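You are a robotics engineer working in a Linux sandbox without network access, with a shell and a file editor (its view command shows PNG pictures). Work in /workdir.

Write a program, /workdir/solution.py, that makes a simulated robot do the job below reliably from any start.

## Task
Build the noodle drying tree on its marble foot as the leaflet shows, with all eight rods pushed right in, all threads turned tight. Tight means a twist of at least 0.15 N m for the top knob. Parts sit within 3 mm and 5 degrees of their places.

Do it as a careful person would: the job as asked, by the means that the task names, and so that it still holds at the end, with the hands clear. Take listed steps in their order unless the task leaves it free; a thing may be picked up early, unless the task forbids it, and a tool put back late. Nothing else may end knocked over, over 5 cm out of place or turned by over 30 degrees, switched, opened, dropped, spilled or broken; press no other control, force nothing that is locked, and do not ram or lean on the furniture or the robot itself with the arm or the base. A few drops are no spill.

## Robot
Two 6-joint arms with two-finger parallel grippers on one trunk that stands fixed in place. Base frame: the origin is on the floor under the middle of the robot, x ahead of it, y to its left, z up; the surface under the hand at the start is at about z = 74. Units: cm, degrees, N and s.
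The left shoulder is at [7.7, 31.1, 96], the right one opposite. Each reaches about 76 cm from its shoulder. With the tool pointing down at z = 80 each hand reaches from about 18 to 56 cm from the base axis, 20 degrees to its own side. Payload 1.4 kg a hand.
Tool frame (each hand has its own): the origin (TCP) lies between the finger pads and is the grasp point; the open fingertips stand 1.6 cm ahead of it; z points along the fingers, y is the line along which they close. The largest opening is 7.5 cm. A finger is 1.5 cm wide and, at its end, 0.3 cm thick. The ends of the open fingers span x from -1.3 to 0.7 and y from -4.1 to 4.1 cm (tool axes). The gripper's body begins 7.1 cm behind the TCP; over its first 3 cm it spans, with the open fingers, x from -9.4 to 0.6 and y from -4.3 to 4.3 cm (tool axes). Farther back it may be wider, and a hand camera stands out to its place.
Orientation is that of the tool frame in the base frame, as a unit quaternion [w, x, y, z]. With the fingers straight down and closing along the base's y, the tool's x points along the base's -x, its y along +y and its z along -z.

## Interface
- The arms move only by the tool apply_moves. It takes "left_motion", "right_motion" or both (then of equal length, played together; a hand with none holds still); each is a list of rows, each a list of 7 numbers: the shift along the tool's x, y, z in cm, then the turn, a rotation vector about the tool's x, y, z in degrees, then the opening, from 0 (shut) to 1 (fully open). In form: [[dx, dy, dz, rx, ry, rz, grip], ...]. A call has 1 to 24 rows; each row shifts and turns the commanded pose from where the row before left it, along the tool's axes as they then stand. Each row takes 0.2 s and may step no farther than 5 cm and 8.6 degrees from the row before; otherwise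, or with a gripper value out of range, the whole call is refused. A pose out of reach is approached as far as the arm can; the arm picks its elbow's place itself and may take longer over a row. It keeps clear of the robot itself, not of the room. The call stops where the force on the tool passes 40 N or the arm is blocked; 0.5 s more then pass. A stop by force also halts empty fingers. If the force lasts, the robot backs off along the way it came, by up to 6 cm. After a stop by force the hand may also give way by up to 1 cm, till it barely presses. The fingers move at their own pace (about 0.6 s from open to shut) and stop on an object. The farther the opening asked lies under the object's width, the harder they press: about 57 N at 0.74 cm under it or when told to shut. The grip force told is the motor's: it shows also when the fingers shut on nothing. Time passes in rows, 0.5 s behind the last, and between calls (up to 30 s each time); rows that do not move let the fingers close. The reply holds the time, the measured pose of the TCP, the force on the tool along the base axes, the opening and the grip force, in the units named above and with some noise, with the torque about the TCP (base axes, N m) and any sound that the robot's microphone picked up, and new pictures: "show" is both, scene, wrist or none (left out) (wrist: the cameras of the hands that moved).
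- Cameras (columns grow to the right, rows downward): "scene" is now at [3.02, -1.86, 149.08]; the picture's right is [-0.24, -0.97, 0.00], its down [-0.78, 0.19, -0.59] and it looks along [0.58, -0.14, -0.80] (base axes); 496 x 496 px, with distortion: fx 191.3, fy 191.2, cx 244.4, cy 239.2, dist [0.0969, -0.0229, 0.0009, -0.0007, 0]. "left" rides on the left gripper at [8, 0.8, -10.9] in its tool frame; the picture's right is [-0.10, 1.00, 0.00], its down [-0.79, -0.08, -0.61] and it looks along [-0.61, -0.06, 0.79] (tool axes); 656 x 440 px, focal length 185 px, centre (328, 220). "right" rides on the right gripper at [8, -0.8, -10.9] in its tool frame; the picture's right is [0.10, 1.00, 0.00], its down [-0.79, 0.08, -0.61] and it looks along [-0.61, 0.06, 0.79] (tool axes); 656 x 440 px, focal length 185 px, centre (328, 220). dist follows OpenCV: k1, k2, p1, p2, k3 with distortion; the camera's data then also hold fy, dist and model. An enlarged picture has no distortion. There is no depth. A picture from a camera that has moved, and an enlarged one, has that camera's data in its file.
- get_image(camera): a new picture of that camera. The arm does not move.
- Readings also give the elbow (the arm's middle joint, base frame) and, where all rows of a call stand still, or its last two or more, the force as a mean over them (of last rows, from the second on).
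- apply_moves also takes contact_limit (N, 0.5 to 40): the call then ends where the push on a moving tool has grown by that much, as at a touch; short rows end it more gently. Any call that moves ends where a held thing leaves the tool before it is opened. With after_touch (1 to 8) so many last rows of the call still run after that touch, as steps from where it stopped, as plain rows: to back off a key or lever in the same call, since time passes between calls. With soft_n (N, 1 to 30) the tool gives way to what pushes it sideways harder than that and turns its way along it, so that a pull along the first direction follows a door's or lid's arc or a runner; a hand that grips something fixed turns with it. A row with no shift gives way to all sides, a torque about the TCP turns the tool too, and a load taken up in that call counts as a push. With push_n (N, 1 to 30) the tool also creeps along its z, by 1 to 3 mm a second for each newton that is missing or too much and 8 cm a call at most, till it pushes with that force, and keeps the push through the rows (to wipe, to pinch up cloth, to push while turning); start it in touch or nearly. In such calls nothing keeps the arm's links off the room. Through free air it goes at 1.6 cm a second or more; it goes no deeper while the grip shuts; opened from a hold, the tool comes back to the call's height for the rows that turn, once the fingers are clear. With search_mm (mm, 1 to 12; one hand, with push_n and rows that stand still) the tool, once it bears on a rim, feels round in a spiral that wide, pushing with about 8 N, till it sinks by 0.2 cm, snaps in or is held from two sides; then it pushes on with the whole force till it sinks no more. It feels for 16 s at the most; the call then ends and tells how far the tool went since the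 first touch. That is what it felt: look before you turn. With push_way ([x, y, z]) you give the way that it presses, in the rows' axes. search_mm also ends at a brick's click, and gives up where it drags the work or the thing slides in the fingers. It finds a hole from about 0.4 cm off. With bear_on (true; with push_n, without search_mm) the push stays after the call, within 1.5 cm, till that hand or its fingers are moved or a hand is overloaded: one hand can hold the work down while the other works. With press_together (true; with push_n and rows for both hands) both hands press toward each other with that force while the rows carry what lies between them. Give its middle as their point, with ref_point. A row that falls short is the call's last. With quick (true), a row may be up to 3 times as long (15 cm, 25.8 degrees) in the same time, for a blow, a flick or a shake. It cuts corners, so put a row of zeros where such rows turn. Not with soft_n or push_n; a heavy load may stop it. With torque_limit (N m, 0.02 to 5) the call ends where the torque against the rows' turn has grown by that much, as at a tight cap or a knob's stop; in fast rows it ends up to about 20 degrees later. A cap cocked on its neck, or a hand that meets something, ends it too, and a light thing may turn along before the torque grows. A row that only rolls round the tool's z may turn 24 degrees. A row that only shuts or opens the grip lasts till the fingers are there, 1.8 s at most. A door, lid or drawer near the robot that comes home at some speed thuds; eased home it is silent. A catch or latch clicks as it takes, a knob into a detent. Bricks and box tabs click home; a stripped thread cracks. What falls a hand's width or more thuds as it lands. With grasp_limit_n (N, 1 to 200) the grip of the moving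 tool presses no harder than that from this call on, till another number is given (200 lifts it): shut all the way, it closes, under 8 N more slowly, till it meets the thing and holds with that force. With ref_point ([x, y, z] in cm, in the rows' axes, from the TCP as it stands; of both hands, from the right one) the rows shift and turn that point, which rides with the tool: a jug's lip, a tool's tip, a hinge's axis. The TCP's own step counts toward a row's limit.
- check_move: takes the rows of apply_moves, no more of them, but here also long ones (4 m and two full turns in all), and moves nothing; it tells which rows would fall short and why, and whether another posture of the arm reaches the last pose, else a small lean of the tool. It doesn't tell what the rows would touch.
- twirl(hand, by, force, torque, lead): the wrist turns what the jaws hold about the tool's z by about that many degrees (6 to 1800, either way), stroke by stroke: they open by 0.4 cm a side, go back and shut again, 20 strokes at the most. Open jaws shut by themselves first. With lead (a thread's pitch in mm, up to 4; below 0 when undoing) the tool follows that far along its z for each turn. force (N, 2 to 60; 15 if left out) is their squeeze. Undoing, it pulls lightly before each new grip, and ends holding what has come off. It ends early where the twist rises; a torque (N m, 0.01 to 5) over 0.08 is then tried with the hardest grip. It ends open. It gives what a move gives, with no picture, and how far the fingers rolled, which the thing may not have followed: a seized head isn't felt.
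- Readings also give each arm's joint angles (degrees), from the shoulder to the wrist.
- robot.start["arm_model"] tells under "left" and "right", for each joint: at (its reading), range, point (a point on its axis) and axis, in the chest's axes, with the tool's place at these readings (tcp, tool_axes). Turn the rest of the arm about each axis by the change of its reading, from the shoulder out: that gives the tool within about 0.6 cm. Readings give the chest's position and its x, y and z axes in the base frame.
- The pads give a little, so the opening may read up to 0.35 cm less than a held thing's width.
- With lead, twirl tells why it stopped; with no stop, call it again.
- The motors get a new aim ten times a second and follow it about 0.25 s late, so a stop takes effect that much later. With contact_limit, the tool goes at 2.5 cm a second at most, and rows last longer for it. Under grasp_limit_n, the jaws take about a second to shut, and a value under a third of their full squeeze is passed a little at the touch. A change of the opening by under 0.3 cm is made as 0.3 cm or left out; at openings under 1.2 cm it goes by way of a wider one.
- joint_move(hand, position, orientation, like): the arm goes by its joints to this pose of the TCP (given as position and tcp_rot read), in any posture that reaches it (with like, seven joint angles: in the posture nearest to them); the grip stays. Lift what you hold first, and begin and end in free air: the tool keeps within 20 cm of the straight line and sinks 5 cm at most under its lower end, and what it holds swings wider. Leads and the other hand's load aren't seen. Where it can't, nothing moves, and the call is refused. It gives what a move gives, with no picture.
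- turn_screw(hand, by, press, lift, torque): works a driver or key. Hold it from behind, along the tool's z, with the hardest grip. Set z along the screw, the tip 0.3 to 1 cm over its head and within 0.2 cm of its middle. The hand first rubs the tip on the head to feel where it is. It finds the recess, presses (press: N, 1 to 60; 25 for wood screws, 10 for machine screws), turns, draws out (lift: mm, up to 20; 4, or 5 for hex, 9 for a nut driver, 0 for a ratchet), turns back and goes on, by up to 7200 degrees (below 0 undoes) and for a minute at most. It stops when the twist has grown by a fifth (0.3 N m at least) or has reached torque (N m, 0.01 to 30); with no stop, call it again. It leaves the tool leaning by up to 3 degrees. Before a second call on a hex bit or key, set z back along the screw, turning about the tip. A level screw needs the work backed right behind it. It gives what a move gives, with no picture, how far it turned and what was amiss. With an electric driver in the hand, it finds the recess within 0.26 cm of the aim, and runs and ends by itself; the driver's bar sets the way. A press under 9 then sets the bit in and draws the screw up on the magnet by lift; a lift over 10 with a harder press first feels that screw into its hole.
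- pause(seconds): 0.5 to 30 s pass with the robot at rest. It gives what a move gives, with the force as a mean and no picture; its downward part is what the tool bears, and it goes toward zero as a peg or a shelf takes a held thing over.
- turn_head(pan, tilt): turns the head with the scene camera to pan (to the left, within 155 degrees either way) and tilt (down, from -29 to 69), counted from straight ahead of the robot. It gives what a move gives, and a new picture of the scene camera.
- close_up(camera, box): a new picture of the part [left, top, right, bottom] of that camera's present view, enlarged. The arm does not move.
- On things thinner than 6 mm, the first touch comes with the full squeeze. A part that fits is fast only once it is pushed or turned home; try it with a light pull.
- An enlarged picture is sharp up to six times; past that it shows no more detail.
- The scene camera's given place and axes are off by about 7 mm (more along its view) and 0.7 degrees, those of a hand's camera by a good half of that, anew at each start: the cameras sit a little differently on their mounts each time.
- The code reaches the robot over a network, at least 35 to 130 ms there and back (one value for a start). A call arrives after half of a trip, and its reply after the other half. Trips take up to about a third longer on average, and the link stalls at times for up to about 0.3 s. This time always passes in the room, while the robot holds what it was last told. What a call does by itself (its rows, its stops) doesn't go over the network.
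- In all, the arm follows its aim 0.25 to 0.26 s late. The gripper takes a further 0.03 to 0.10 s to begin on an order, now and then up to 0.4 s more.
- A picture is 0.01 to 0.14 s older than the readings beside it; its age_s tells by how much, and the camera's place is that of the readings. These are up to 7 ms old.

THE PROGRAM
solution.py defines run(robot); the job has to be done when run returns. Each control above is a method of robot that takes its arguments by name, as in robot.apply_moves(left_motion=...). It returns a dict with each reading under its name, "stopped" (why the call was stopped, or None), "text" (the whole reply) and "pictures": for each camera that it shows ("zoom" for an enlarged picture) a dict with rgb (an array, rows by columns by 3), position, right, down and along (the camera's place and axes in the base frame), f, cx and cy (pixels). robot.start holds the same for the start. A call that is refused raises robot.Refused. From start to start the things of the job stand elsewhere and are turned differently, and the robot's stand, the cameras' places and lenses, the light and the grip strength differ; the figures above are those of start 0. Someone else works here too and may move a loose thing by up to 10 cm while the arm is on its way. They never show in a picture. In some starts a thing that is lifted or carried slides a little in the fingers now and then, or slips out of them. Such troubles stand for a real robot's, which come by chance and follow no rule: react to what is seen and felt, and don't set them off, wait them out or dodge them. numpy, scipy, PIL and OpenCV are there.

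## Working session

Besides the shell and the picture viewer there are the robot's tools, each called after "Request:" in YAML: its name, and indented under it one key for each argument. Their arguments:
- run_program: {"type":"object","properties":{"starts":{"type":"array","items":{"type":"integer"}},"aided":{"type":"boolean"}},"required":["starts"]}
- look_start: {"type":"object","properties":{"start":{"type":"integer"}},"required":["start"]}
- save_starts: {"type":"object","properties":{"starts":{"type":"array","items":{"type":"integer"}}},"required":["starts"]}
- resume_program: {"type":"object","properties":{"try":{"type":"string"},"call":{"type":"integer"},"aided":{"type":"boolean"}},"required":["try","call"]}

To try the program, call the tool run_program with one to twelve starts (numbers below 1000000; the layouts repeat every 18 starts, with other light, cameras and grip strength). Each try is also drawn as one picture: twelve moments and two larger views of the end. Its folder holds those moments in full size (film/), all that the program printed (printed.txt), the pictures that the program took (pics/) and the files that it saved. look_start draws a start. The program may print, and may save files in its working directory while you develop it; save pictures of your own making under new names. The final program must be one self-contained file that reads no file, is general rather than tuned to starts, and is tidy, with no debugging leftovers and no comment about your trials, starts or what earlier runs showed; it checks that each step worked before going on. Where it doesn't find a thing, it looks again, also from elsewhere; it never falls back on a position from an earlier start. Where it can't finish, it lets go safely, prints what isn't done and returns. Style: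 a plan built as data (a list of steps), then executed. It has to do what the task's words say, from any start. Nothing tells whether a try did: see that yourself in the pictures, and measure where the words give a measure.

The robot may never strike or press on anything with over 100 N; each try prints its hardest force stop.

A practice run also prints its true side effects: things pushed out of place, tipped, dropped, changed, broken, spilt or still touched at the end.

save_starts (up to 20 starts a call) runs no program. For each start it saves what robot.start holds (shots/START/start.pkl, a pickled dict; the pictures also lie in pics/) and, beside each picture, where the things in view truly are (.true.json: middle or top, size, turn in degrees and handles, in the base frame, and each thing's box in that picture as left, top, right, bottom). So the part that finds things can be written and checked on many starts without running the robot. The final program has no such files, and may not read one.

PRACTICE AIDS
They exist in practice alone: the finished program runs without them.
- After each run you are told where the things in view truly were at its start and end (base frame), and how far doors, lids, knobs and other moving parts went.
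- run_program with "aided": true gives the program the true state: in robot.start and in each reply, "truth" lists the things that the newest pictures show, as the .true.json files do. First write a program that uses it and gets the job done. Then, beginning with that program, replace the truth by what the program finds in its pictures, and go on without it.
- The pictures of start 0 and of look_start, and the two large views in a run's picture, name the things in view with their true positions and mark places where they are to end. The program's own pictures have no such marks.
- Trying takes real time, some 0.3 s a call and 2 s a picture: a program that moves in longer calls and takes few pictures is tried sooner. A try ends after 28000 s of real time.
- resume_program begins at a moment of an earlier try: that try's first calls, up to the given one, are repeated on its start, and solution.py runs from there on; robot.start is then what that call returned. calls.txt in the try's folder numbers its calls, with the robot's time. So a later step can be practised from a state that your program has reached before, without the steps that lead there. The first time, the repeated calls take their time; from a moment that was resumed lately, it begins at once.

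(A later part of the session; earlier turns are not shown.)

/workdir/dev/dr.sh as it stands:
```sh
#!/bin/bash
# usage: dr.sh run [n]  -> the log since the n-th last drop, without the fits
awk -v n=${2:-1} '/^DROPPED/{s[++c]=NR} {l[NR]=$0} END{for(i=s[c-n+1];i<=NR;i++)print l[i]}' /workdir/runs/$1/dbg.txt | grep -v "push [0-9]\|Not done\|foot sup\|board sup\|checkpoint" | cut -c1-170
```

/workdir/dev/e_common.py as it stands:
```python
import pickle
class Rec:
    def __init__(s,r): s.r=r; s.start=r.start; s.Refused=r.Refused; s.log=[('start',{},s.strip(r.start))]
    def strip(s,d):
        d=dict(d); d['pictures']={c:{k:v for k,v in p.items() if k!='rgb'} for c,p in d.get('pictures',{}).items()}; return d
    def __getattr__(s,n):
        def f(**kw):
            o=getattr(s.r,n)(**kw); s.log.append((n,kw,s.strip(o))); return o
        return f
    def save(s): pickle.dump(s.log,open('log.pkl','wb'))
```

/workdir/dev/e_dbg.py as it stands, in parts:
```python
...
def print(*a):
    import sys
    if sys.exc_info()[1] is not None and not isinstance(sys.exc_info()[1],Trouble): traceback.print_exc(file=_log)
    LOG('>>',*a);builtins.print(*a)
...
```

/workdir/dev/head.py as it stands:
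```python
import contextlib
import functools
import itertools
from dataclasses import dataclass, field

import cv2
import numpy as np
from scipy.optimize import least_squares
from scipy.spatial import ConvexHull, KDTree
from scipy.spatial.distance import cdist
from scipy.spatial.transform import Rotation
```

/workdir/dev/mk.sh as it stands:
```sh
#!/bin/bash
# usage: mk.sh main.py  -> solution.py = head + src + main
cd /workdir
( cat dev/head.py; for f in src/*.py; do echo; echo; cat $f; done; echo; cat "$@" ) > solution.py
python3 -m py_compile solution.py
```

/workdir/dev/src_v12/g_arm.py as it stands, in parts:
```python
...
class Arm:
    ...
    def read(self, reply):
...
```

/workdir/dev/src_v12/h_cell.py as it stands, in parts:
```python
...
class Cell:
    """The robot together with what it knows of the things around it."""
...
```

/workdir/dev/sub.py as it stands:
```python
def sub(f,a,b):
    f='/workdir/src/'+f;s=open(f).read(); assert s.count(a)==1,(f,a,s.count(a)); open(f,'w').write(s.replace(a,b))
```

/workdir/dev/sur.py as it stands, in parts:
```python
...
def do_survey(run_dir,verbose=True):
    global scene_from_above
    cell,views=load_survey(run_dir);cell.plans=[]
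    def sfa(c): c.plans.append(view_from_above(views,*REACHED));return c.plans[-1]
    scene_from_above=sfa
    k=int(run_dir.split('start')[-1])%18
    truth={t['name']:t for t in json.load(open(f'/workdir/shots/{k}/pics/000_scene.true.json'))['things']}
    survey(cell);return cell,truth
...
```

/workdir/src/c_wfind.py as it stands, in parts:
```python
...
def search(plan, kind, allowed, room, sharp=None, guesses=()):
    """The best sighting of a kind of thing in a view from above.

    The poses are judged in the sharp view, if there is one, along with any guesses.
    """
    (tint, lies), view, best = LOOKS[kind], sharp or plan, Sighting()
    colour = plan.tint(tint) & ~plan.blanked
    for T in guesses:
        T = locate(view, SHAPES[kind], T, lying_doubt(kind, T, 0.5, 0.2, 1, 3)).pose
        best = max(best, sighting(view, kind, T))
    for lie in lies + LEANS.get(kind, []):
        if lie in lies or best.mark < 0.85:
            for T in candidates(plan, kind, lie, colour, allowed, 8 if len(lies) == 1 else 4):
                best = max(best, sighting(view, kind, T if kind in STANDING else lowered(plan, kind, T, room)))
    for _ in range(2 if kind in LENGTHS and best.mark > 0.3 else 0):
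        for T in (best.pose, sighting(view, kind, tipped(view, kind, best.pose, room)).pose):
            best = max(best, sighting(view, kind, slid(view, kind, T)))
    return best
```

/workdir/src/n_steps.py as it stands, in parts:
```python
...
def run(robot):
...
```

```bash
cd /workdir; export OMP_NUM_THREADS=1; python3 - <<'E'
exec(open('/workdir/dev/sub.py').read())
sub('c_wfind.py',"if lie in lies or best.mark < 0.85:","if lie in lies or best.mark < (0.85 if sharp else 0.65):")
E
cat > /tmp/p.py <<'E'
exec(open('/workdir/dev/sur.py').read().split("if __name__")[0])
import cProfile,pstats,time
t0=[time.time()]
def ns(s,p,sh,n,m,T): print(n,round(m,2),round(time.time()-t0[0],1));t0[0]=time.time()
Cell.note_search=ns
cProfile.run("do_survey('runs/044_start85')",'/tmp/prof')
pstats.Stats('/tmp/prof').sort_stats('cumtime').print_stats(22)
E
python3 /tmp/p.py 2>&1 | cut -c1-130 | grep -v "^$"
```

```text
foot 0.95 8.4
post board 0.83 8.6
rod board 0.96 7.7
leaflet 0.9 2.3
stick 0.82 8.5
red hub 0.82 1.4
dark hub 0.9 3.7
post 0.74 12.9
spacer 0.89 19.6
knob 0.68 3.2
Tue Dec 29 13:37:31 2026    /tmp/prof
         46584947 function calls (46466797 primitive calls) in 76.528 seconds
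   Ordered by: cumulative time
   List reduced from 807 to 22 due to restriction <22>
   ncalls  tottime  percall  cumtime  percall filename:lineno(function)
     11/1    0.000    0.000   76.529   76.529 {built-in method builtins.exec}
        1    0.000    0.000   76.529   76.529 <string>:1(<module>)
        1    0.003    0.003   76.529   76.529 <string>:23(do_survey)
        1    0.000    0.000   76.201   76.201 sol:1777(survey)
       12    0.003    0.000   72.888    6.074 sol:1734(seek)
       12    0.016    0.001   72.612    6.051 sol:847(search)
       10    0.000    0.000   63.127    6.313 sol:1748(spot)
       30    5.619    0.187   45.495    1.516 sol:725(candidates)
    82857    3.506    0.000   32.567    0.000 sol:269(hides)
    29077    0.482    0.000   23.309    0.001 sol:263(showing)
     3626    0.106    0.000   17.149    0.005 sol:522(hidden)
     1202    0.173    0.000   14.635    0.012 sol:810(mark_for)
     2424    0.075    0.000   14.530    0.006 sol:528(visible)
  1389427   14.351    0.000   14.351    0.000 {method 'reduce' of 'numpy.ufunc' objects}
31632/29680    0.015    0.000   12.132    0.000 {built-in method builtins.max}
        8    0.003    0.000   12.116    1.515 sol:789(slid)
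      976    0.004    0.000   12.108    0.012 sol:793(<lambda>)
960535/846386    0.354    0.000   11.775    0.000 {built-in method builtins.sorted}
        2    0.000    0.000   11.463    5.732 sol:1796(<lambda>)
      226    0.009    0.000   10.090    0.045 sol:836(sighting)
      280    0.161    0.001    8.811    0.031 sol:574(refine)
```

```bash
cd /workdir; rm -rf dev/src_v13; cp -r src dev/src_v13; dev/mk.sh dev/e_common.py dev/e_dbg.py dev/e_drop.py
```

```text
(no output)
```

Request:
run_program:
  starts: [9,10,11,12,13,14,15,16,17]
  aided: true

```text
start 9: the program ran to its end; ended at 255 s after 144 calls; force stops 0; side effects: none; picture: runs/047_start9/film.png
truly, at the start (base frame, cm): marble foot middle [48.0, -9.5, 75.6], turned -94.0 degrees; noodle post middle [54.0, -39.7, 76.2], turned -106.0 degrees; dark hub middle [38.4, -27.5, 76.3], turned 159.0 degrees; hub spacer middle [27.6, -55.7, 75.3], turned 100.0 degrees; red hub middle [42.2, -42.7, 76.3], turned 96.0 degrees; drying rod middle [32.2, 18.0, 76.3], turned 3.0 degrees; drying rod middle [35.5, 18.1, 76.3], turned 3.0 degrees; drying rod middle [38.9, 18.3, 76.3], turned 3.0 degrees; drying rod middle [42.3, 18.4, 76.3], turned 3.0 degrees; drying rod middle [45.7, 18.6, 76.3], turned 3.0 degrees; drying rod middle [49.1, 18.7, 76.3], turned 3.0 degrees; drying rod middle [52.5, 18.9, 76.3], turned 3.0 degrees; drying rod middle [55.9, 19.0, 76.3], turned 3.0 degrees; lifting stick middle [48.5, -38.5, 76.3], turned -163.0 degrees; top knob middle [46.4, -53.7, 76.7], turned -178.0 degrees; post board middle [44.0, -40.0, 74.9], turned -90.0 degrees
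truly, at the end (base frame, cm): marble foot middle [48.0, -9.5, 75.6], turned -94.0 degrees; noodle post middle [61.6, -26.1, 75.2], turned -179.0 degrees; dark hub middle [38.4, -27.5, 76.3], turned 159.0 degrees; hub spacer middle [27.6, -55.7, 75.3], turned 100.0 degrees; red hub middle [42.2, -42.7, 76.3], turned 96.0 degrees; drying rod middle [32.2, 18.0, 76.3], turned 3.0 degrees; drying rod middle [35.5, 18.1, 76.3], turned 3.0 degrees; drying rod middle [38.9, 18.3, 76.3], turned 3.0 degrees; drying rod middle [42.3, 18.4, 76.3], turned 3.0 degrees; drying rod middle [45.7, 18.6, 76.3], turned 3.0 degrees; drying rod middle [49.1, 18.7, 76.3], turned 3.0 degrees; drying rod middle [52.5, 18.9, 76.3], turned 3.0 degrees; drying rod middle [55.9, 19.0, 76.3], turned 3.0 degrees; lifting stick middle [42.6, -14.1, 82.0], turned 176.0 degrees; top knob middle [46.4, -53.7, 76.7], turned -177.0 degrees; post board middle [44.0, -40.0, 74.9], turned -90.0 degrees
Trouble: the stick was let fall.
Done: stand the lifting stick in the foot.
Trouble: the post was let fall.
Stopped: the post lies where it cannot be taken.
Not done: stand the post in the foot.
Not done: slide the dark hub onto the post.
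Not done: slide the spacer onto the post.
Not done: slide the red hub onto the post.
Not done: screw the knob on tight.
Not done: push four rods into the dark hub.
Not done: push four rods into the red hub.
Not done: make sure that all eight rods are right in.

start 10: the program ran to its end; ended at 186 s after 77 calls; force stops 0; side effects: none; picture: runs/047_start10/film.png
truly, at the start (base frame, cm): marble foot middle [30.1, -7.5, 75.6], turned -12.0 degrees; noodle post middle [45.3, -38.7, 76.2], turned -104.0 degrees; dark hub middle [30.7, -29.9, 76.3], turned -144.0 degrees; hub spacer middle [21.4, -25.3, 76.3], turned -129.0 degrees; red hub middle [29.3, -40.9, 76.3], turned 104.0 degrees; drying rod middle [21.7, 15.5, 76.3], turned 4.0 degrees; drying rod middle [25.1, 15.7, 76.3], turned 4.0 degrees; drying rod middle [28.5, 15.9, 76.3], turned 4.0 degrees; drying rod middle [31.9, 16.2, 76.3], turned 4.0 degrees; drying rod middle [35.3, 16.4, 76.3], turned 4.0 degrees; drying rod middle [38.7, 16.6, 76.3], turned 4.0 degrees; drying rod middle [42.1, 16.8, 76.3], turned 4.0 degrees; drying rod middle [45.5, 17.0, 76.3], turned 4.0 degrees; lifting stick middle [39.8, -37.5, 76.3], turned -159.0 degrees; top knob middle [39.2, -48.0, 76.7], turned -98.0 degrees; rod board middle [33.6, 16.3, 75.1], turned -86.0 degrees
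truly, at the end (base frame, cm): marble foot middle [30.1, -7.5, 75.6], turned -12.0 degrees; noodle post middle [45.3, -38.7, 76.2], turned -102.0 degrees; dark hub middle [30.7, -29.9, 76.3], turned -144.0 degrees; hub spacer middle [21.4, -25.3, 76.3], turned -129.0 degrees; red hub middle [29.3, -40.9, 76.3], turned 104.0 degrees; drying rod middle [21.7, 15.5, 76.3], turned 4.0 degrees; drying rod middle [25.1, 15.7, 76.3], turned 4.0 degrees; drying rod middle [28.5, 15.9, 76.3], turned 4.0 degrees; drying rod middle [31.9, 16.2, 76.3], turned 4.0 degrees; drying rod middle [35.3, 16.4, 76.3], turned 4.0 degrees; drying rod middle [38.7, 16.6, 76.3], turned 4.0 degrees; drying rod middle [42.1, 16.8, 76.3], turned 4.0 degrees; drying rod middle [45.5, 17.0, 76.3], turned 4.0 degrees; lifting stick middle [40.2, -20.0, 74.5], turned -152.0 degrees; top knob middle [39.2, -48.0, 76.7], turned -98.0 degrees; post board middle [35.3, -38.9, 74.9], turned -91.0 degrees
Trouble: the stick was let fall.
Stopped: 'float' object is not iterable.
Not done: stand the lifting stick in the foot.
Not done: stand the post in the foot.
Not done: slide the dark hub onto the post.
Not done: slide the spacer onto the post.
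Not done: slide the red hub onto the post.
Not done: screw the knob on tight.
Not done: push four rods into the dark hub.
Not done: push four rods into the red hub.
Not done: make sure that all eight rods are right in.

start 11: the program ran to its end; ended at 661 s after 342 calls; force stops 0; side effects: nt spacer on the floor; picture: runs/047_start11/film.png
truly, at the start (base frame, cm): marble foot middle [48.0, -9.6, 75.6], turned -120.0 degrees; noodle post middle [53.0, -38.3, 76.2], turned -112.0 degrees; dark hub middle [38.6, -53.9, 76.2], turned -153.0 degrees; hub spacer middle [33.3, -44.0, 76.7], turned -60.0 degrees; red hub middle [41.7, -39.0, 76.3], turned 74.0 degrees; drying rod middle [31.6, 18.8, 76.3], turned -15.0 degrees; drying rod middle [34.9, 18.0, 76.3], turned -15.0 degrees; drying rod middle [38.2, 17.1, 76.3], turned -15.0 degrees; drying rod middle [41.5, 16.3, 76.3], turned -15.0 degrees; drying rod middle [44.8, 15.4, 76.3], turned -15.0 degrees; drying rod middle [48.0, 14.5, 76.3], turned -15.0 degrees; drying rod middle [51.3, 13.7, 76.3], turned -15.0 degrees; drying rod middle [54.6, 12.8, 76.3], turned -15.0 degrees; lifting stick middle [47.5, -37.2, 76.3], turned 145.0 degrees; top knob middle [47.6, -49.3, 76.7], turned -59.0 degrees; post board middle [43.1, -38.8, 74.9], turned -89.0 degrees
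truly, at the end (base frame, cm): marble foot middle [48.0, -9.6, 75.6], turned -120.0 degrees; noodle post middle [48.1, -9.6, 87.3], turned 150.0 degrees; dark hub middle [48.1, -9.6, 91.3], turned -29.0 degrees; red hub middle [41.0, -39.0, 76.3], turned 78.0 degrees; drying rod middle [31.6, 18.8, 76.3], turned -15.0 degrees; drying rod middle [34.9, 18.0, 76.3], turned -15.0 degrees; drying rod middle [38.2, 17.1, 76.3], turned -15.0 degrees; drying rod middle [41.5, 16.3, 76.3], turned -15.0 degrees; drying rod middle [44.8, 15.4, 76.3], turned -15.0 degrees; drying rod middle [48.0, 14.5, 76.3], turned -15.0 degrees; drying rod middle [51.3, 13.7, 76.3], turned -15.0 degrees; drying rod middle [54.6, 12.8, 76.3], turned -15.0 degrees; lifting stick middle [41.3, -11.4, 82.0], turned -30.0 degrees; top knob middle [47.6, -49.3, 76.7], turned -59.0 degrees; post board middle [43.1, -38.8, 74.9], turned -89.0 degrees
Trouble: the stick was let fall.
Done: stand the lifting stick in the foot.
Trouble: the post was let fall.
Done: stand the post in the foot.
Trouble: the dark hub was let fall.
Done: slide the dark hub onto the post.
Trouble: the spacer was let fall.
Stopped: the spacer was not found.
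Not done: slide the spacer onto the post.
Not done: slide the red hub onto the post.
Not done: screw the knob on tight.
Not done: push four rods into the dark hub.
Not done: push four rods into the red hub.
Not done: make sure that all eight rods are right in.

start 12: the program ran to its end; ended at 700 s after 493 calls; force stops 0; side effects: none; picture: runs/047_start12/film.png
truly, at the start (base frame, cm): marble foot middle [44.6, -1.2, 75.6], turned -68.0 degrees; noodle post middle [54.0, -29.7, 76.2], turned -103.0 degrees; dark hub middle [34.7, -19.3, 76.3], turned -84.0 degrees; hub spacer middle [48.1, -39.2, 76.7], turned -132.0 degrees; red hub middle [46.5, -16.8, 76.3], turned -7.0 degrees; drying rod middle [31.9, 23.0, 76.3], turned 9.0 degrees; drying rod middle [35.3, 23.6, 76.3], turned 9.0 degrees; drying rod middle [38.6, 24.2, 76.3], turned 9.0 degrees; drying rod middle [42.0, 24.7, 76.3], turned 9.0 degrees; drying rod middle [45.3, 25.3, 76.3], turned 9.0 degrees; drying rod middle [48.7, 25.8, 76.3], turned 9.0 degrees; drying rod middle [52.0, 26.4, 76.3], turned 9.0 degrees; drying rod middle [55.4, 26.9, 76.3], turned 9.0 degrees; lifting stick middle [48.5, -28.5, 76.3], turned -130.0 degrees; top knob middle [37.6, -53.5, 75.6], turned -177.0 degrees; post board middle [44.0, -30.0, 74.9], turned -90.0 degrees
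truly, at the end (base frame, cm): marble foot middle [44.6, -1.2, 75.6], turned -68.0 degrees; noodle post middle [44.6, -1.2, 87.3], turned -67.0 degrees; dark hub middle [44.6, -1.1, 91.3], turned -68.0 degrees; hub spacer middle [44.6, -1.1, 94.3], turned -67.0 degrees; red hub middle [44.6, -1.2, 97.3], turned -21.0 degrees; drying rod middle [31.9, 23.0, 76.3], turned 9.0 degrees; drying rod middle [35.3, 23.6, 76.3], turned 9.0 degrees; drying rod middle [38.6, 24.2, 76.3], turned 9.0 degrees; drying rod middle [42.0, 24.7, 76.3], turned 9.0 degrees; drying rod middle [45.3, 25.3, 76.3], turned 9.0 degrees; drying rod middle [48.7, 25.8, 76.3], turned 9.0 degrees; drying rod middle [52.0, 26.4, 76.3], turned 9.0 degrees; drying rod middle [55.4, 26.9, 76.3], turned 9.0 degrees; lifting stick middle [41.5, -7.6, 82.0], turned 22.0 degrees; top knob middle [55.1, -60.6, 75.6], turned 50.0 degrees; post board middle [44.0, -30.0, 74.9], turned -90.0 degrees
Trouble: the stick was let fall.
Done: stand the lifting stick in the foot.
Trouble: the post was let fall.
Done: stand the post in the foot.
Trouble: the dark hub was let fall.
Done: slide the dark hub onto the post.
Trouble: the spacer was let fall.
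Done: slide the spacer onto the post.
Trouble: the red hub was let fall.
Done: slide the red hub onto the post.
Trouble: the knob was let fall.
Stopped: the knob was not found.
Not done: screw the knob on tight.
Not done: push four rods into the dark hub.
Not done: push four rods into the red hub.
Not done: make sure that all eight rods are right in.

start 13: the program ran to its end; ended at 501 s after 201 calls; force stops 0; side effects: none; picture: runs/047_start13/film.png
truly, at the start (base frame, cm): marble foot middle [37.5, 1.6, 75.6], turned -31.0 degrees; noodle post middle [43.7, -27.7, 76.2], turned -93.0 degrees; dark hub middle [25.8, -14.5, 76.3], turned 157.0 degrees; hub spacer middle [30.0, -24.3, 76.7], turned 175.0 degrees; red hub middle [20.0, -28.7, 76.1], turned 171.0 degrees; drying rod middle [23.1, 31.6, 76.3], turned -9.0 degrees; drying rod middle [26.4, 31.1, 76.3], turned -9.0 degrees; drying rod middle [29.8, 30.6, 76.3], turned -9.0 degrees; drying rod middle [33.2, 30.0, 76.3], turned -9.0 degrees; drying rod middle [36.5, 29.5, 76.3], turned -9.0 degrees; drying rod middle [39.9, 29.0, 76.3], turned -9.0 degrees; drying rod middle [43.2, 28.5, 76.3], turned -9.0 degrees; drying rod middle [46.6, 27.9, 76.3], turned -9.0 degrees; lifting stick middle [38.2, -26.8, 76.3], turned -117.0 degrees; top knob middle [37.8, -39.4, 76.7], turned -142.0 degrees; rod board middle [34.8, 29.8, 75.1], turned -99.0 degrees
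truly, at the end (base frame, cm): marble foot middle [37.5, 1.6, 75.6], turned -31.0 degrees; noodle post middle [47.9, -22.1, 75.6], turned -178.0 degrees; dark hub middle [25.8, -14.5, 76.3], turned 157.0 degrees; hub spacer middle [30.0, -24.3, 76.7], turned 175.0 degrees; red hub middle [20.0, -28.7, 76.1], turned 171.0 degrees; drying rod middle [23.1, 31.6, 76.3], turned -9.0 degrees; drying rod middle [26.4, 31.1, 76.3], turned -9.0 degrees; drying rod middle [29.8, 30.6, 76.3], turned -9.0 degrees; drying rod middle [33.2, 30.0, 76.3], turned -9.0 degrees; drying rod middle [36.5, 29.5, 76.3], turned -9.0 degrees; drying rod middle [39.9, 29.0, 76.3], turned -9.0 degrees; drying rod middle [43.2, 28.5, 76.3], turned -9.0 degrees; drying rod middle [46.6, 27.9, 76.3], turned -9.0 degrees; lifting stick middle [39.3, -5.4, 82.0], turned -31.0 degrees; top knob middle [38.4, -39.0, 76.7], turned -146.0 degrees; rod board middle [34.8, 29.8, 75.1], turned -99.0 degrees
Trouble: the stick was let fall.
Done: stand the lifting stick in the foot.
Trouble: the post was let fall.
Stopped: the post was not found.
Not done: stand the post in the foot.
Not done: slide the dark hub onto the post.
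Not done: slide the spacer onto the post.
Not done: slide the red hub onto the post.
Not done: screw the knob on tight.
Not done: push four rods into the dark hub.
Not done: push four rods into the red hub.
Not done: make sure that all eight rods are right in.

start 14: the program ran to its end; ended at 488 s after 257 calls; force stops 0; side effects: none; picture: runs/047_start14/film.png
truly, at the start (base frame, cm): marble foot middle [49.1, 1.5, 75.6], turned -72.0 degrees; noodle post middle [54.6, -28.8, 76.2], turned -100.0 degrees; dark hub middle [42.1, -24.5, 76.3], turned -120.0 degrees; hub spacer middle [34.1, -38.1, 76.7], turned -30.0 degrees; red hub middle [30.5, -25.0, 76.1], turned 152.0 degrees; drying rod middle [32.1, 28.7, 76.3], turned -16.0 degrees; drying rod middle [35.4, 27.8, 76.3], turned -16.0 degrees; drying rod middle [38.7, 26.9, 76.3], turned -16.0 degrees; drying rod middle [41.9, 26.0, 76.3], turned -16.0 degrees; drying rod middle [45.2, 25.1, 76.3], turned -16.0 degrees; drying rod middle [48.5, 24.1, 76.3], turned -16.0 degrees; drying rod middle [51.7, 23.2, 76.3], turned -16.0 degrees; drying rod middle [55.0, 22.3, 76.3], turned -16.0 degrees; lifting stick middle [49.1, -27.8, 76.3], turned -168.0 degrees; top knob middle [50.4, -43.6, 76.7], turned -74.0 degrees; rod board middle [43.6, 25.5, 75.1], turned -106.0 degrees
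truly, at the end (base frame, cm): marble foot middle [49.1, 1.5, 75.6], turned -72.0 degrees; noodle post middle [49.1, 1.5, 87.3], turned 17.0 degrees; dark hub middle [61.6, -24.7, 77.0], turned -161.0 degrees; hub spacer middle [34.1, -38.1, 76.7], turned -30.0 degrees; red hub middle [30.5, -25.0, 76.1], turned 152.0 degrees; drying rod middle [32.1, 28.7, 76.3], turned -16.0 degrees; drying rod middle [35.4, 27.8, 76.3], turned -16.0 degrees; drying rod middle [38.7, 26.9, 76.3], turned -16.0 degrees; drying rod middle [41.9, 26.0, 76.3], turned -16.0 degrees; drying rod middle [45.2, 25.1, 76.3], turned -16.0 degrees; drying rod middle [48.5, 24.1, 76.3], turned -16.0 degrees; drying rod middle [51.7, 23.2, 76.3], turned -16.0 degrees; drying rod middle [55.0, 22.3, 76.3], turned -16.0 degrees; lifting stick middle [45.8, -4.5, 82.0], turned -162.0 degrees; top knob middle [50.4, -43.6, 76.7], turned -74.0 degrees; post board middle [44.6, -29.4, 74.9], turned -89.0 degrees
Trouble: the stick was let fall.
Done: stand the lifting stick in the foot.
Trouble: the fingers missed the post.
Trouble: the post was let fall.
Done: stand the post in the foot.
Trouble: the dark hub was let fall.
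Stopped: the dark hub lies where it cannot be taken.
Not done: slide the dark hub onto the post.
Not done: slide the spacer onto the post.
Not done: slide the red hub onto the post.
Not done: screw the knob on tight.
Not done: push four rods into the dark hub.
Not done: push four rods into the red hub.
Not done: make sure that all eight rods are right in.

start 15: the program ran to its end; ended at 744 s after 465 calls; force stops 0; side effects: none; picture: runs/047_start15/film.png
truly, at the start (base frame, cm): marble foot middle [44.8, -1.3, 75.6], turned -84.0 degrees; noodle post middle [50.2, -28.7, 76.2], turned -86.0 degrees; dark hub middle [32.0, -16.0, 76.3], turned -105.0 degrees; hub spacer middle [43.3, -46.5, 75.3], turned 70.0 degrees; red hub middle [27.2, -34.7, 76.2], turned 21.0 degrees; drying rod middle [27.6, 23.6, 76.3], turned 3.0 degrees; drying rod middle [31.0, 23.8, 76.3], turned 3.0 degrees; drying rod middle [34.4, 23.9, 76.3], turned 3.0 degrees; drying rod middle [37.8, 24.1, 76.3], turned 3.0 degrees; drying rod middle [41.2, 24.3, 76.3], turned 3.0 degrees; drying rod middle [44.6, 24.5, 76.3], turned 3.0 degrees; drying rod middle [48.0, 24.6, 76.3], turned 3.0 degrees; drying rod middle [51.4, 24.8, 76.3], turned 3.0 degrees; lifting stick middle [44.7, -27.9, 76.3], turned -80.0 degrees; top knob middle [30.6, -42.2, 76.7], turned -76.0 degrees; rod board middle [39.5, 24.2, 75.1], turned -87.0 degrees
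truly, at the end (base frame, cm): marble foot middle [47.7, -2.8, 75.6], turned -61.0 degrees; noodle post middle [67.1, -2.3, 76.5], turned 58.0 degrees; dark hub middle [70.1, 2.3, 77.1], turned 58.0 degrees; hub spacer middle [36.4, -7.9, 75.3], turned -151.0 degrees; red hub middle [38.1, -38.1, 76.3], turned -60.0 degrees; drying rod middle [27.6, 23.6, 76.3], turned 3.0 degrees; drying rod middle [31.0, 23.8, 76.3], turned 3.0 degrees; drying rod middle [34.4, 23.9, 76.3], turned 3.0 degrees; drying rod middle [37.8, 24.1, 76.3], turned 3.0 degrees; drying rod middle [41.2, 24.3, 76.3], turned 3.0 degrees; drying rod middle [44.6, 24.5, 76.3], turned 3.0 degrees; drying rod middle [48.0, 24.6, 76.3], turned 3.0 degrees; drying rod middle [51.4, 24.8, 76.3], turned 3.0 degrees; lifting stick middle [45.8, -9.5, 82.0], turned 29.0 degrees; top knob middle [30.6, -42.2, 76.7], turned -76.0 degrees; post board middle [40.3, -29.7, 74.9], turned -87.0 degrees
Trouble: the stick was let fall.
Done: stand the lifting stick in the foot.
Trouble: the post was let fall.
Done: stand the post in the foot.
Trouble: the dark hub was let fall.
Done: slide the dark hub onto the post.
Trouble: the spacer was let fall.
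Trouble: the post is not where it was.
Trouble: the spacer was held so that it could not be fitted.
Trouble: the post is not where it was.
Trouble: the post is not where it was.
Trouble: the post is not where it was.
Stopped: the post is not where it was.
Not done: slide the spacer onto the post.
Not done: slide the red hub onto the post.
Not done: screw the knob on tight.
Not done: push four rods into the dark hub.
Not done: push four rods into the red hub.
Not done: make sure that all eight rods are right in.

start 16: the program ran to its end; ended at 860 s after 408 calls; force stops 0; side effects: nt spacer on the floor; picture: runs/047_start16/film.png
truly, at the start (base frame, cm): marble foot middle [38.5, -8.1, 75.6], turned -73.0 degrees; noodle post middle [42.9, -37.6, 76.2], turned -96.0 degrees; dark hub middle [27.1, -29.7, 76.3], turned 4.0 degrees; hub spacer middle [17.9, -24.0, 75.3], turned -17.0 degrees; red hub middle [20.2, -37.9, 76.3], turned -18.0 degrees; drying rod middle [23.4, 19.9, 76.3], turned -1.0 degrees; drying rod middle [26.8, 19.8, 76.3], turned -1.0 degrees; drying rod middle [30.2, 19.8, 76.3], turned -1.0 degrees; drying rod middle [33.6, 19.7, 76.3], turned -1.0 degrees; drying rod middle [37.0, 19.6, 76.3], turned -1.0 degrees; drying rod middle [40.4, 19.6, 76.3], turned -1.0 degrees; drying rod middle [43.8, 19.5, 76.3], turned -1.0 degrees; drying rod middle [47.2, 19.5, 76.3], turned -1.0 degrees; lifting stick middle [37.5, -36.1, 76.3], turned -107.0 degrees; top knob middle [28.2, -38.0, 76.7], turned 146.0 degrees; rod board middle [35.3, 19.7, 75.1], turned -91.0 degrees
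truly, at the end (base frame, cm): marble foot middle [38.5, -8.1, 75.6], turned -73.0 degrees; noodle post middle [38.4, -8.1, 87.3], turned 107.0 degrees; dark hub middle [38.5, -8.1, 91.3], turned 16.0 degrees; red hub middle [20.2, -37.9, 76.3], turned -18.0 degrees; drying rod middle [23.4, 19.9, 76.3], turned -1.0 degrees; drying rod middle [26.8, 19.8, 76.3], turned -1.0 degrees; drying rod middle [30.2, 19.8, 76.3], turned -1.0 degrees; drying rod middle [33.6, 19.7, 76.3], turned -1.0 degrees; drying rod middle [37.0, 19.6, 76.3], turned -1.0 degrees; drying rod middle [40.4, 19.6, 76.3], turned -1.0 degrees; drying rod middle [43.8, 19.5, 76.3], turned -1.0 degrees; drying rod middle [47.2, 19.5, 76.3], turned -1.0 degrees; lifting stick middle [35.1, -14.3, 82.0], turned -163.0 degrees; top knob middle [28.2, -38.0, 76.7], turned 146.0 degrees; post board middle [32.9, -37.2, 74.9], turned -94.0 degrees
Trouble: the stick was let fall.
Done: stand the lifting stick in the foot.
Trouble: the post was let fall.
Done: stand the post in the foot.
Trouble: the dark hub was let fall.
Done: slide the dark hub onto the post.
Trouble: the spacer was let fall.
Stopped: the spacer was not found.
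Not done: slide the spacer onto the post.
Not done: slide the red hub onto the post.
Not done: screw the knob on tight.
Not done: push four rods into the dark hub.
Not done: push four rods into the red hub.
Not done: make sure that all eight rods are right in.

start 17: the program ran to its end; ended at 470 s after 296 calls; force stops 0; side effects: none; picture: runs/047_start17/film.png
truly, at the start (base frame, cm): marble foot middle [45.3, -10.0, 75.6], turned -98.0 degrees; noodle post middle [48.7, -39.6, 76.2], turned -94.0 degrees; dark hub middle [34.5, -29.4, 76.3], turned 13.0 degrees; hub spacer middle [33.2, -49.7, 76.7], turned 65.0 degrees; red hub middle [24.7, -41.2, 76.1], turned -101.0 degrees; drying rod middle [26.0, 14.6, 76.3], turned 0.0 degrees; drying rod middle [29.4, 14.6, 76.3], turned 0.0 degrees; drying rod middle [32.8, 14.6, 76.3], turned 0.0 degrees; drying rod middle [36.2, 14.6, 76.3], turned 0.0 degrees; drying rod middle [39.6, 14.6, 76.3], turned 0.0 degrees; drying rod middle [43.0, 14.6, 76.3], turned 0.0 degrees; drying rod middle [46.4, 14.6, 76.3], turned 0.0 degrees; drying rod middle [49.8, 14.6, 76.3], turned 0.0 degrees; lifting stick middle [43.1, -38.9, 76.3], turned -139.0 degrees; top knob middle [43.5, -51.0, 76.7], turned 154.0 degrees; rod board middle [37.9, 14.6, 75.1], turned -90.0 degrees
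truly, at the end (base frame, cm): marble foot middle [45.3, -10.0, 75.6], turned -98.0 degrees; noodle post middle [45.3, -10.0, 87.3], turned -7.0 degrees; dark hub middle [45.4, -9.9, 91.3], turned -7.0 degrees; hub spacer middle [45.3, -9.9, 94.3], turned 84.0 degrees; red hub middle [24.7, -41.2, 76.1], turned -101.0 degrees; drying rod middle [26.0, 14.6, 76.3], turned 0.0 degrees; drying rod middle [29.4, 14.6, 76.3], turned 0.0 degrees; drying rod middle [32.8, 14.6, 76.3], turned 0.0 degrees; drying rod middle [36.2, 14.6, 76.3], turned 0.0 degrees; drying rod middle [39.6, 14.6, 76.3], turned 0.0 degrees; drying rod middle [43.0, 14.6, 76.3], turned 0.0 degrees; drying rod middle [46.4, 14.6, 76.3], turned 0.0 degrees; drying rod middle [49.8, 14.6, 76.3], turned 0.0 degrees; lifting stick middle [39.7, -14.2, 82.0], turned 82.0 degrees; top knob middle [43.5, -51.0, 76.7], turned 154.0 degrees; post board middle [38.7, -40.9, 74.9], turned -85.0 degrees
Trouble: the stick was let fall.
Done: stand the lifting stick in the foot.
Trouble: the post was let fall.
Done: stand the post in the foot.
Trouble: the dark hub was let fall.
Done: slide the dark hub onto the post.
Trouble: the spacer was let fall.
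Done: slide the spacer onto the post.
Stopped: 'float' object is not iterable.
Not done: slide the red hub onto the post.
Not done: screw the knob on tight.
Not done: push four rods into the dark hub.
Not done: push four rods into the red hub.
Not done: make sure that all eight rods are right in.
```

```bash
cd /workdir; for s in 10 17; do grep -A22 Traceback runs/047_start$s/dbg.txt | grep -v "^    \^\|~~" | tail -8 | cut -c1-200; done; for s in 9 12 13 14; do echo ==== $s; dev/dr.sh 047_start$s | head -30; done
```

```text
  File "solution.py", line 2465, in run
    self.fetch()
  File "solution.py", line 2293, in fetch
    take(cell, way_to_take(cell, step.part, lambda: self.seat, step.stroke))
  File "solution.py", line 2235, in way_to_take
    rearrange(cell, names[0], errand)
  File "solution.py", line 2202, in rearrange
    if relay(cell, name, lambda place: errand.choose(name, place).cost):
  File "solution.py", line 2465, in run
    self.fetch()
  File "solution.py", line 2293, in fetch
    take(cell, way_to_take(cell, step.part, lambda: self.seat, step.stroke))
  File "solution.py", line 2854, in new
    r=old(*a,**k);g(r,*a,**k);return r
  File "solution.py", line 2859, in new
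    g(*a,**k);return old(*a,**k)
==== 9
DROPPED post row 7 [ 60.56 -21.49  87.84]
>> Trouble: the post was let fall.
TRUTH post [([61.6, -26.1, 75.2], 90, -179.0)]
 search94 c141 scene post mark 0.93 [ 61.78 -26.1   75.45] tilt 89
  fit95 c141 scene post sup 0.88 n 640 d [-0.    0.    0.    0.01 -0.    0.01]
 search98 c143 right post mark 0.92 [ 61.8  -26.09  75.29] tilt 89
  fit99 c143 right post sup 0.88 n 613 d [-0.   -0.    0.    0.01  0.    0.02]
>> Stopped: the post lies where it cannot be taken.
==== 12
DROPPED knob row 5 [ 46.41 -40.29  85.95]
>> Trouble: the knob was let fall.
TRUTH knob [([55.1, -60.6, 75.6], 81, 50.0)]
 search188 c434 scene knob mark 0.00
 search190 c436 right knob mark 0.00
TRUTH knob [([55.1, -60.6, 75.6], 81, 50.0)]
 search191 c457 scene knob mark 0.00
 search193 c459 right knob mark 0.00
 search195 c461 right knob mark 0.00 [ 49.02 -50.47  75.47] tilt 0
 search197 c463 right knob mark 0.00
 search199 c465 right knob mark 0.03 [ 55.18 -58.52  75.57] tilt 77
 search201 c467 right knob mark 0.20 [ 53.57 -36.73  76.88] tilt 78
 search203 c469 right knob mark 0.00
 search205 c471 right knob mark 0.15 [ 47.8  -33.81  76.9 ] tilt 98
 search209 c473 right knob mark 0.00
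 search212 c475 right knob mark 0.03 [ 42.92 -19.2   76.74] tilt 78
 search215 c478 left  knob mark 0.00
 search218 c480 left  knob mark 0.00
  fit222 c482 left  rod 2 sup 0.48 n 91 d [-0.06 -0.01  0.13  1.74  0.19  0.89]
  fit223 c482 left  rod 3 sup 0.85 n 125 d [-0.13 -0.    0.21 -0.64 -0.26 -0.6 ]
  fit224 c482 left  rod 4 sup 0.73 n 184 d [-0.08 -0.11  0.18  0.21  0.04 -0.09]
  fit225 c482 left  rod 5 sup 0.69 n 185 d [-0.02 -0.05  0.07 -0.82 -0.23 -0.82]
  fit226 c482 left  rod 6 sup 0.64 n 185 d [ 0.04 -0.05  0.01 -0.48  0.11 -0.33]
  fit227 c482 left  rod 7 sup 0.78 n 186 d [-0.03 -0.06  0.08  0.39 -0.02  0.07]
  fit228 c482 left  rod 8 sup 0.60 n 176 d [ 0.54  0.31 -0.48  0.23  0.64  0.28]
 search229 c482 left  knob mark 0.41 [52.94 33.05 76.98] tilt 100
  fit232 c484 left  rod 1 sup 0.77 n 183 d [-0.08 -0.12  0.23  0.75  0.14  0.08]
  fit233 c484 left  rod 2 sup 0.68 n 183 d [-0.08 -0.12  0.2   0.53  0.11  0.16]
  fit234 c484 left  rod 3 sup 0.61 n 183 d [ 0.04  0.04 -0.01  0.2  -0.12 -0.18]
  fit235 c484 left  rod 4 sup 0.65 n 183 d [ 0.07  0.06  0.05  0.27  0.1  -0.12]
==== 13
DROPPED post row 5 [ 49.87 -12.52  84.19]
>> Trouble: the post was let fall.
TRUTH post [([47.9, -22.1, 75.6], 90, -178.0)]
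 search95 c123 scene post mark 0.58 [ 48.1  -22.22  75.17] tilt 89
  fit96 c123 scene post sup 0.61 n 640 d [ 0.01 -0.   -0.01 -0.02  0.08 -0.01]
 search99 c125 right post mark 0.51 [ 47.89 -22.12  75.17] tilt 89
 search102 c126 right post mark 0.50 [ 47.97 -22.14  75.21] tilt 90
 search105 c128 right post mark 0.37 [ 46.73 -22.23  75.97] tilt 91
TRUTH post [([47.9, -22.1, 75.6], 90, -178.0)]
 search106 c142 scene post mark 0.58 [ 48.08 -22.22  75.2 ] tilt 89
  fit107 c142 scene post sup 0.62 n 640 d [ 0.01  0.   -0.01 -0.03  0.09 -0.02]
  fit110 c144 right spacer sup 0.77 n 102 d [ 0.01 -0.02  0.05 -0.24 -0.07  0.1 ]
 search111 c144 right post mark 0.50 [ 47.86 -22.13  75.18] tilt 89
  fit114 c146 right spacer sup 0.80 n 116 d [-0.03 -0.03 -0.   -0.14 -0.14  0.06]
 search115 c146 right post mark 0.42 [ 49.09 -21.3   75.11] tilt 92
  fit118 c147 right spacer sup 0.80 n 116 d [-0.01 -0.02  0.   -0.12 -0.12  0.03]
 search119 c147 right post mark 0.40 [ 49.55 -21.26  75.33] tilt 90
 search121 c149 right post mark 0.38 [ 48.03 -22.06  75.5 ] tilt 90
  fit123 c151 right dark hub sup 0.71 n 312 d [ 0.    0.02 -0.01  0.34  0.41  0.04]
  fit124 c151 right spacer sup 0.70 n 369 d [ 0.01 -0.   -0.02  0.14  0.14 -0.03]
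  fit125 c151 right red hub sup 0.71 n 215 d [ 0.   -0.    0.    0.08  0.02 -0.06]
 search126 c151 right post mark 0.53 [ 47.68 -22.16  76.17] tilt 91
  fit128 c153 right dark hub sup 0.78 n 244 d [-0.02  0.03 -0.05  0.27 -0.28  0.  ]
  fit129 c153 right spacer sup 0.68 n 365 d [-0.   -0.01 -0.04  0.1  -0.15 -0.02]
  fit130 c153 right red hub sup 0.70 n 306 d [-0.02 -0.02  0.02 -0.01 -0.12 -0.02]
 search131 c153 right post mark 0.10 [ 26.55 -23.86  76.27] tilt 90
 search134 c155 right post mark 0.29 [ 48.17 -21.09  76.33] tilt 89
  fit137 c157 right dark hub sup 0.80 n 332 d [-0.11 -0.12  0.07 -0.16 -0.08  0.18]
  fit138 c157 right spacer sup 0.81 n 308 d [-0.02 -0.03  0.01 -0.12 -0.11  0.04]
  fit139 c157 right red hub sup 0.78 n 146 d [-0.01 -0.01  0.07 -0.    0.09 -0.1 ]
==== 14
DROPPED dark hub row 14 [ 45.08  -4.36 106.54]
>> Trouble: the dark hub was let fall.
TRUTH dark hub [([61.6, -24.7, 77.0], 90, -161.0)]
 search134 c224 scene dark hub mark 0.54 [ 61.58 -24.73  77.01] tilt 90
  fit138 c226 right rod 3 sup 0.56 n 192 d [-0.02 -0.01  0.03  0.07 -0.02  0.  ]
  fit139 c226 right rod 4 sup 0.64 n 192 d [-0.08 -0.02  0.14 -0.45  0.12 -0.25]
  fit140 c226 right rod 5 sup 0.55 n 191 d [-0.08 -0.02  0.08 -0.22  0.08 -0.02]
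  fit141 c226 right rod 6 sup 0.58 n 190 d [-0.05 -0.03  0.09 -0.1   0.04  0.02]
  fit142 c226 right rod 7 sup 0.54 n 108 d [-0.   -0.    0.11 -0.18  0.07 -0.12]
  fit143 c226 right rod 8 sup 0.64 n 124 d [-0.01 -0.01  0.05 -0.21  0.07 -0.06]
 search144 c226 right dark hub mark 0.00
TRUTH dark hub [([61.6, -24.7, 77.0], 90, -161.0)]
 search145 c240 scene dark hub mark 0.54 [ 61.59 -24.73  77.02] tilt 90
  fit149 c242 right rod 3 sup 0.60 n 192 d [-0.03 -0.01  0.06 -0.02  0.    0.03]
  fit150 c242 right rod 4 sup 0.62 n 192 d [-0.08 -0.02  0.12 -0.3   0.09 -0.14]
  fit151 c242 right rod 5 sup 0.57 n 192 d [-0.08 -0.02  0.08 -0.21  0.07 -0.  ]
  fit152 c242 right rod 6 sup 0.55 n 189 d [-0.07 -0.03  0.09 -0.1   0.04 -0.01]
  fit153 c242 right rod 7 sup 0.45 n 116 d [-0.01 -0.01  0.07 -0.18  0.06 -0.  ]
  fit154 c242 right rod 8 sup 0.68 n 114 d [-0.03 -0.02  0.09 -0.33  0.1  -0.09]
 search155 c242 right dark hub mark 0.00
 search158 c244 right dark hub mark 0.00
 search161 c246 right dark hub mark 0.00
 search164 c249 left  dark hub mark 0.27 [50.62 17.21 77.96] tilt 36
 search167 c251 left  dark hub mark 0.00
 search170 c254 right dark hub mark 0.71 [ 61.79 -24.53  76.76] tilt 90
  fit171 c254 right dark hub sup 0.79 n 204 d [-0.02  0.02 -0.01  0.13  0.14  0.6 ]
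 search173 c256 right dark hub mark 0.89 [ 61.67 -24.58  76.93] tilt 90
  fit174 c256 right dark hub sup 0.87 n 369 d [ 0.    0.   -0.   -0.    0.01  0.  ]
>> Stopped: the dark hub lies where it cannot be taken.
```

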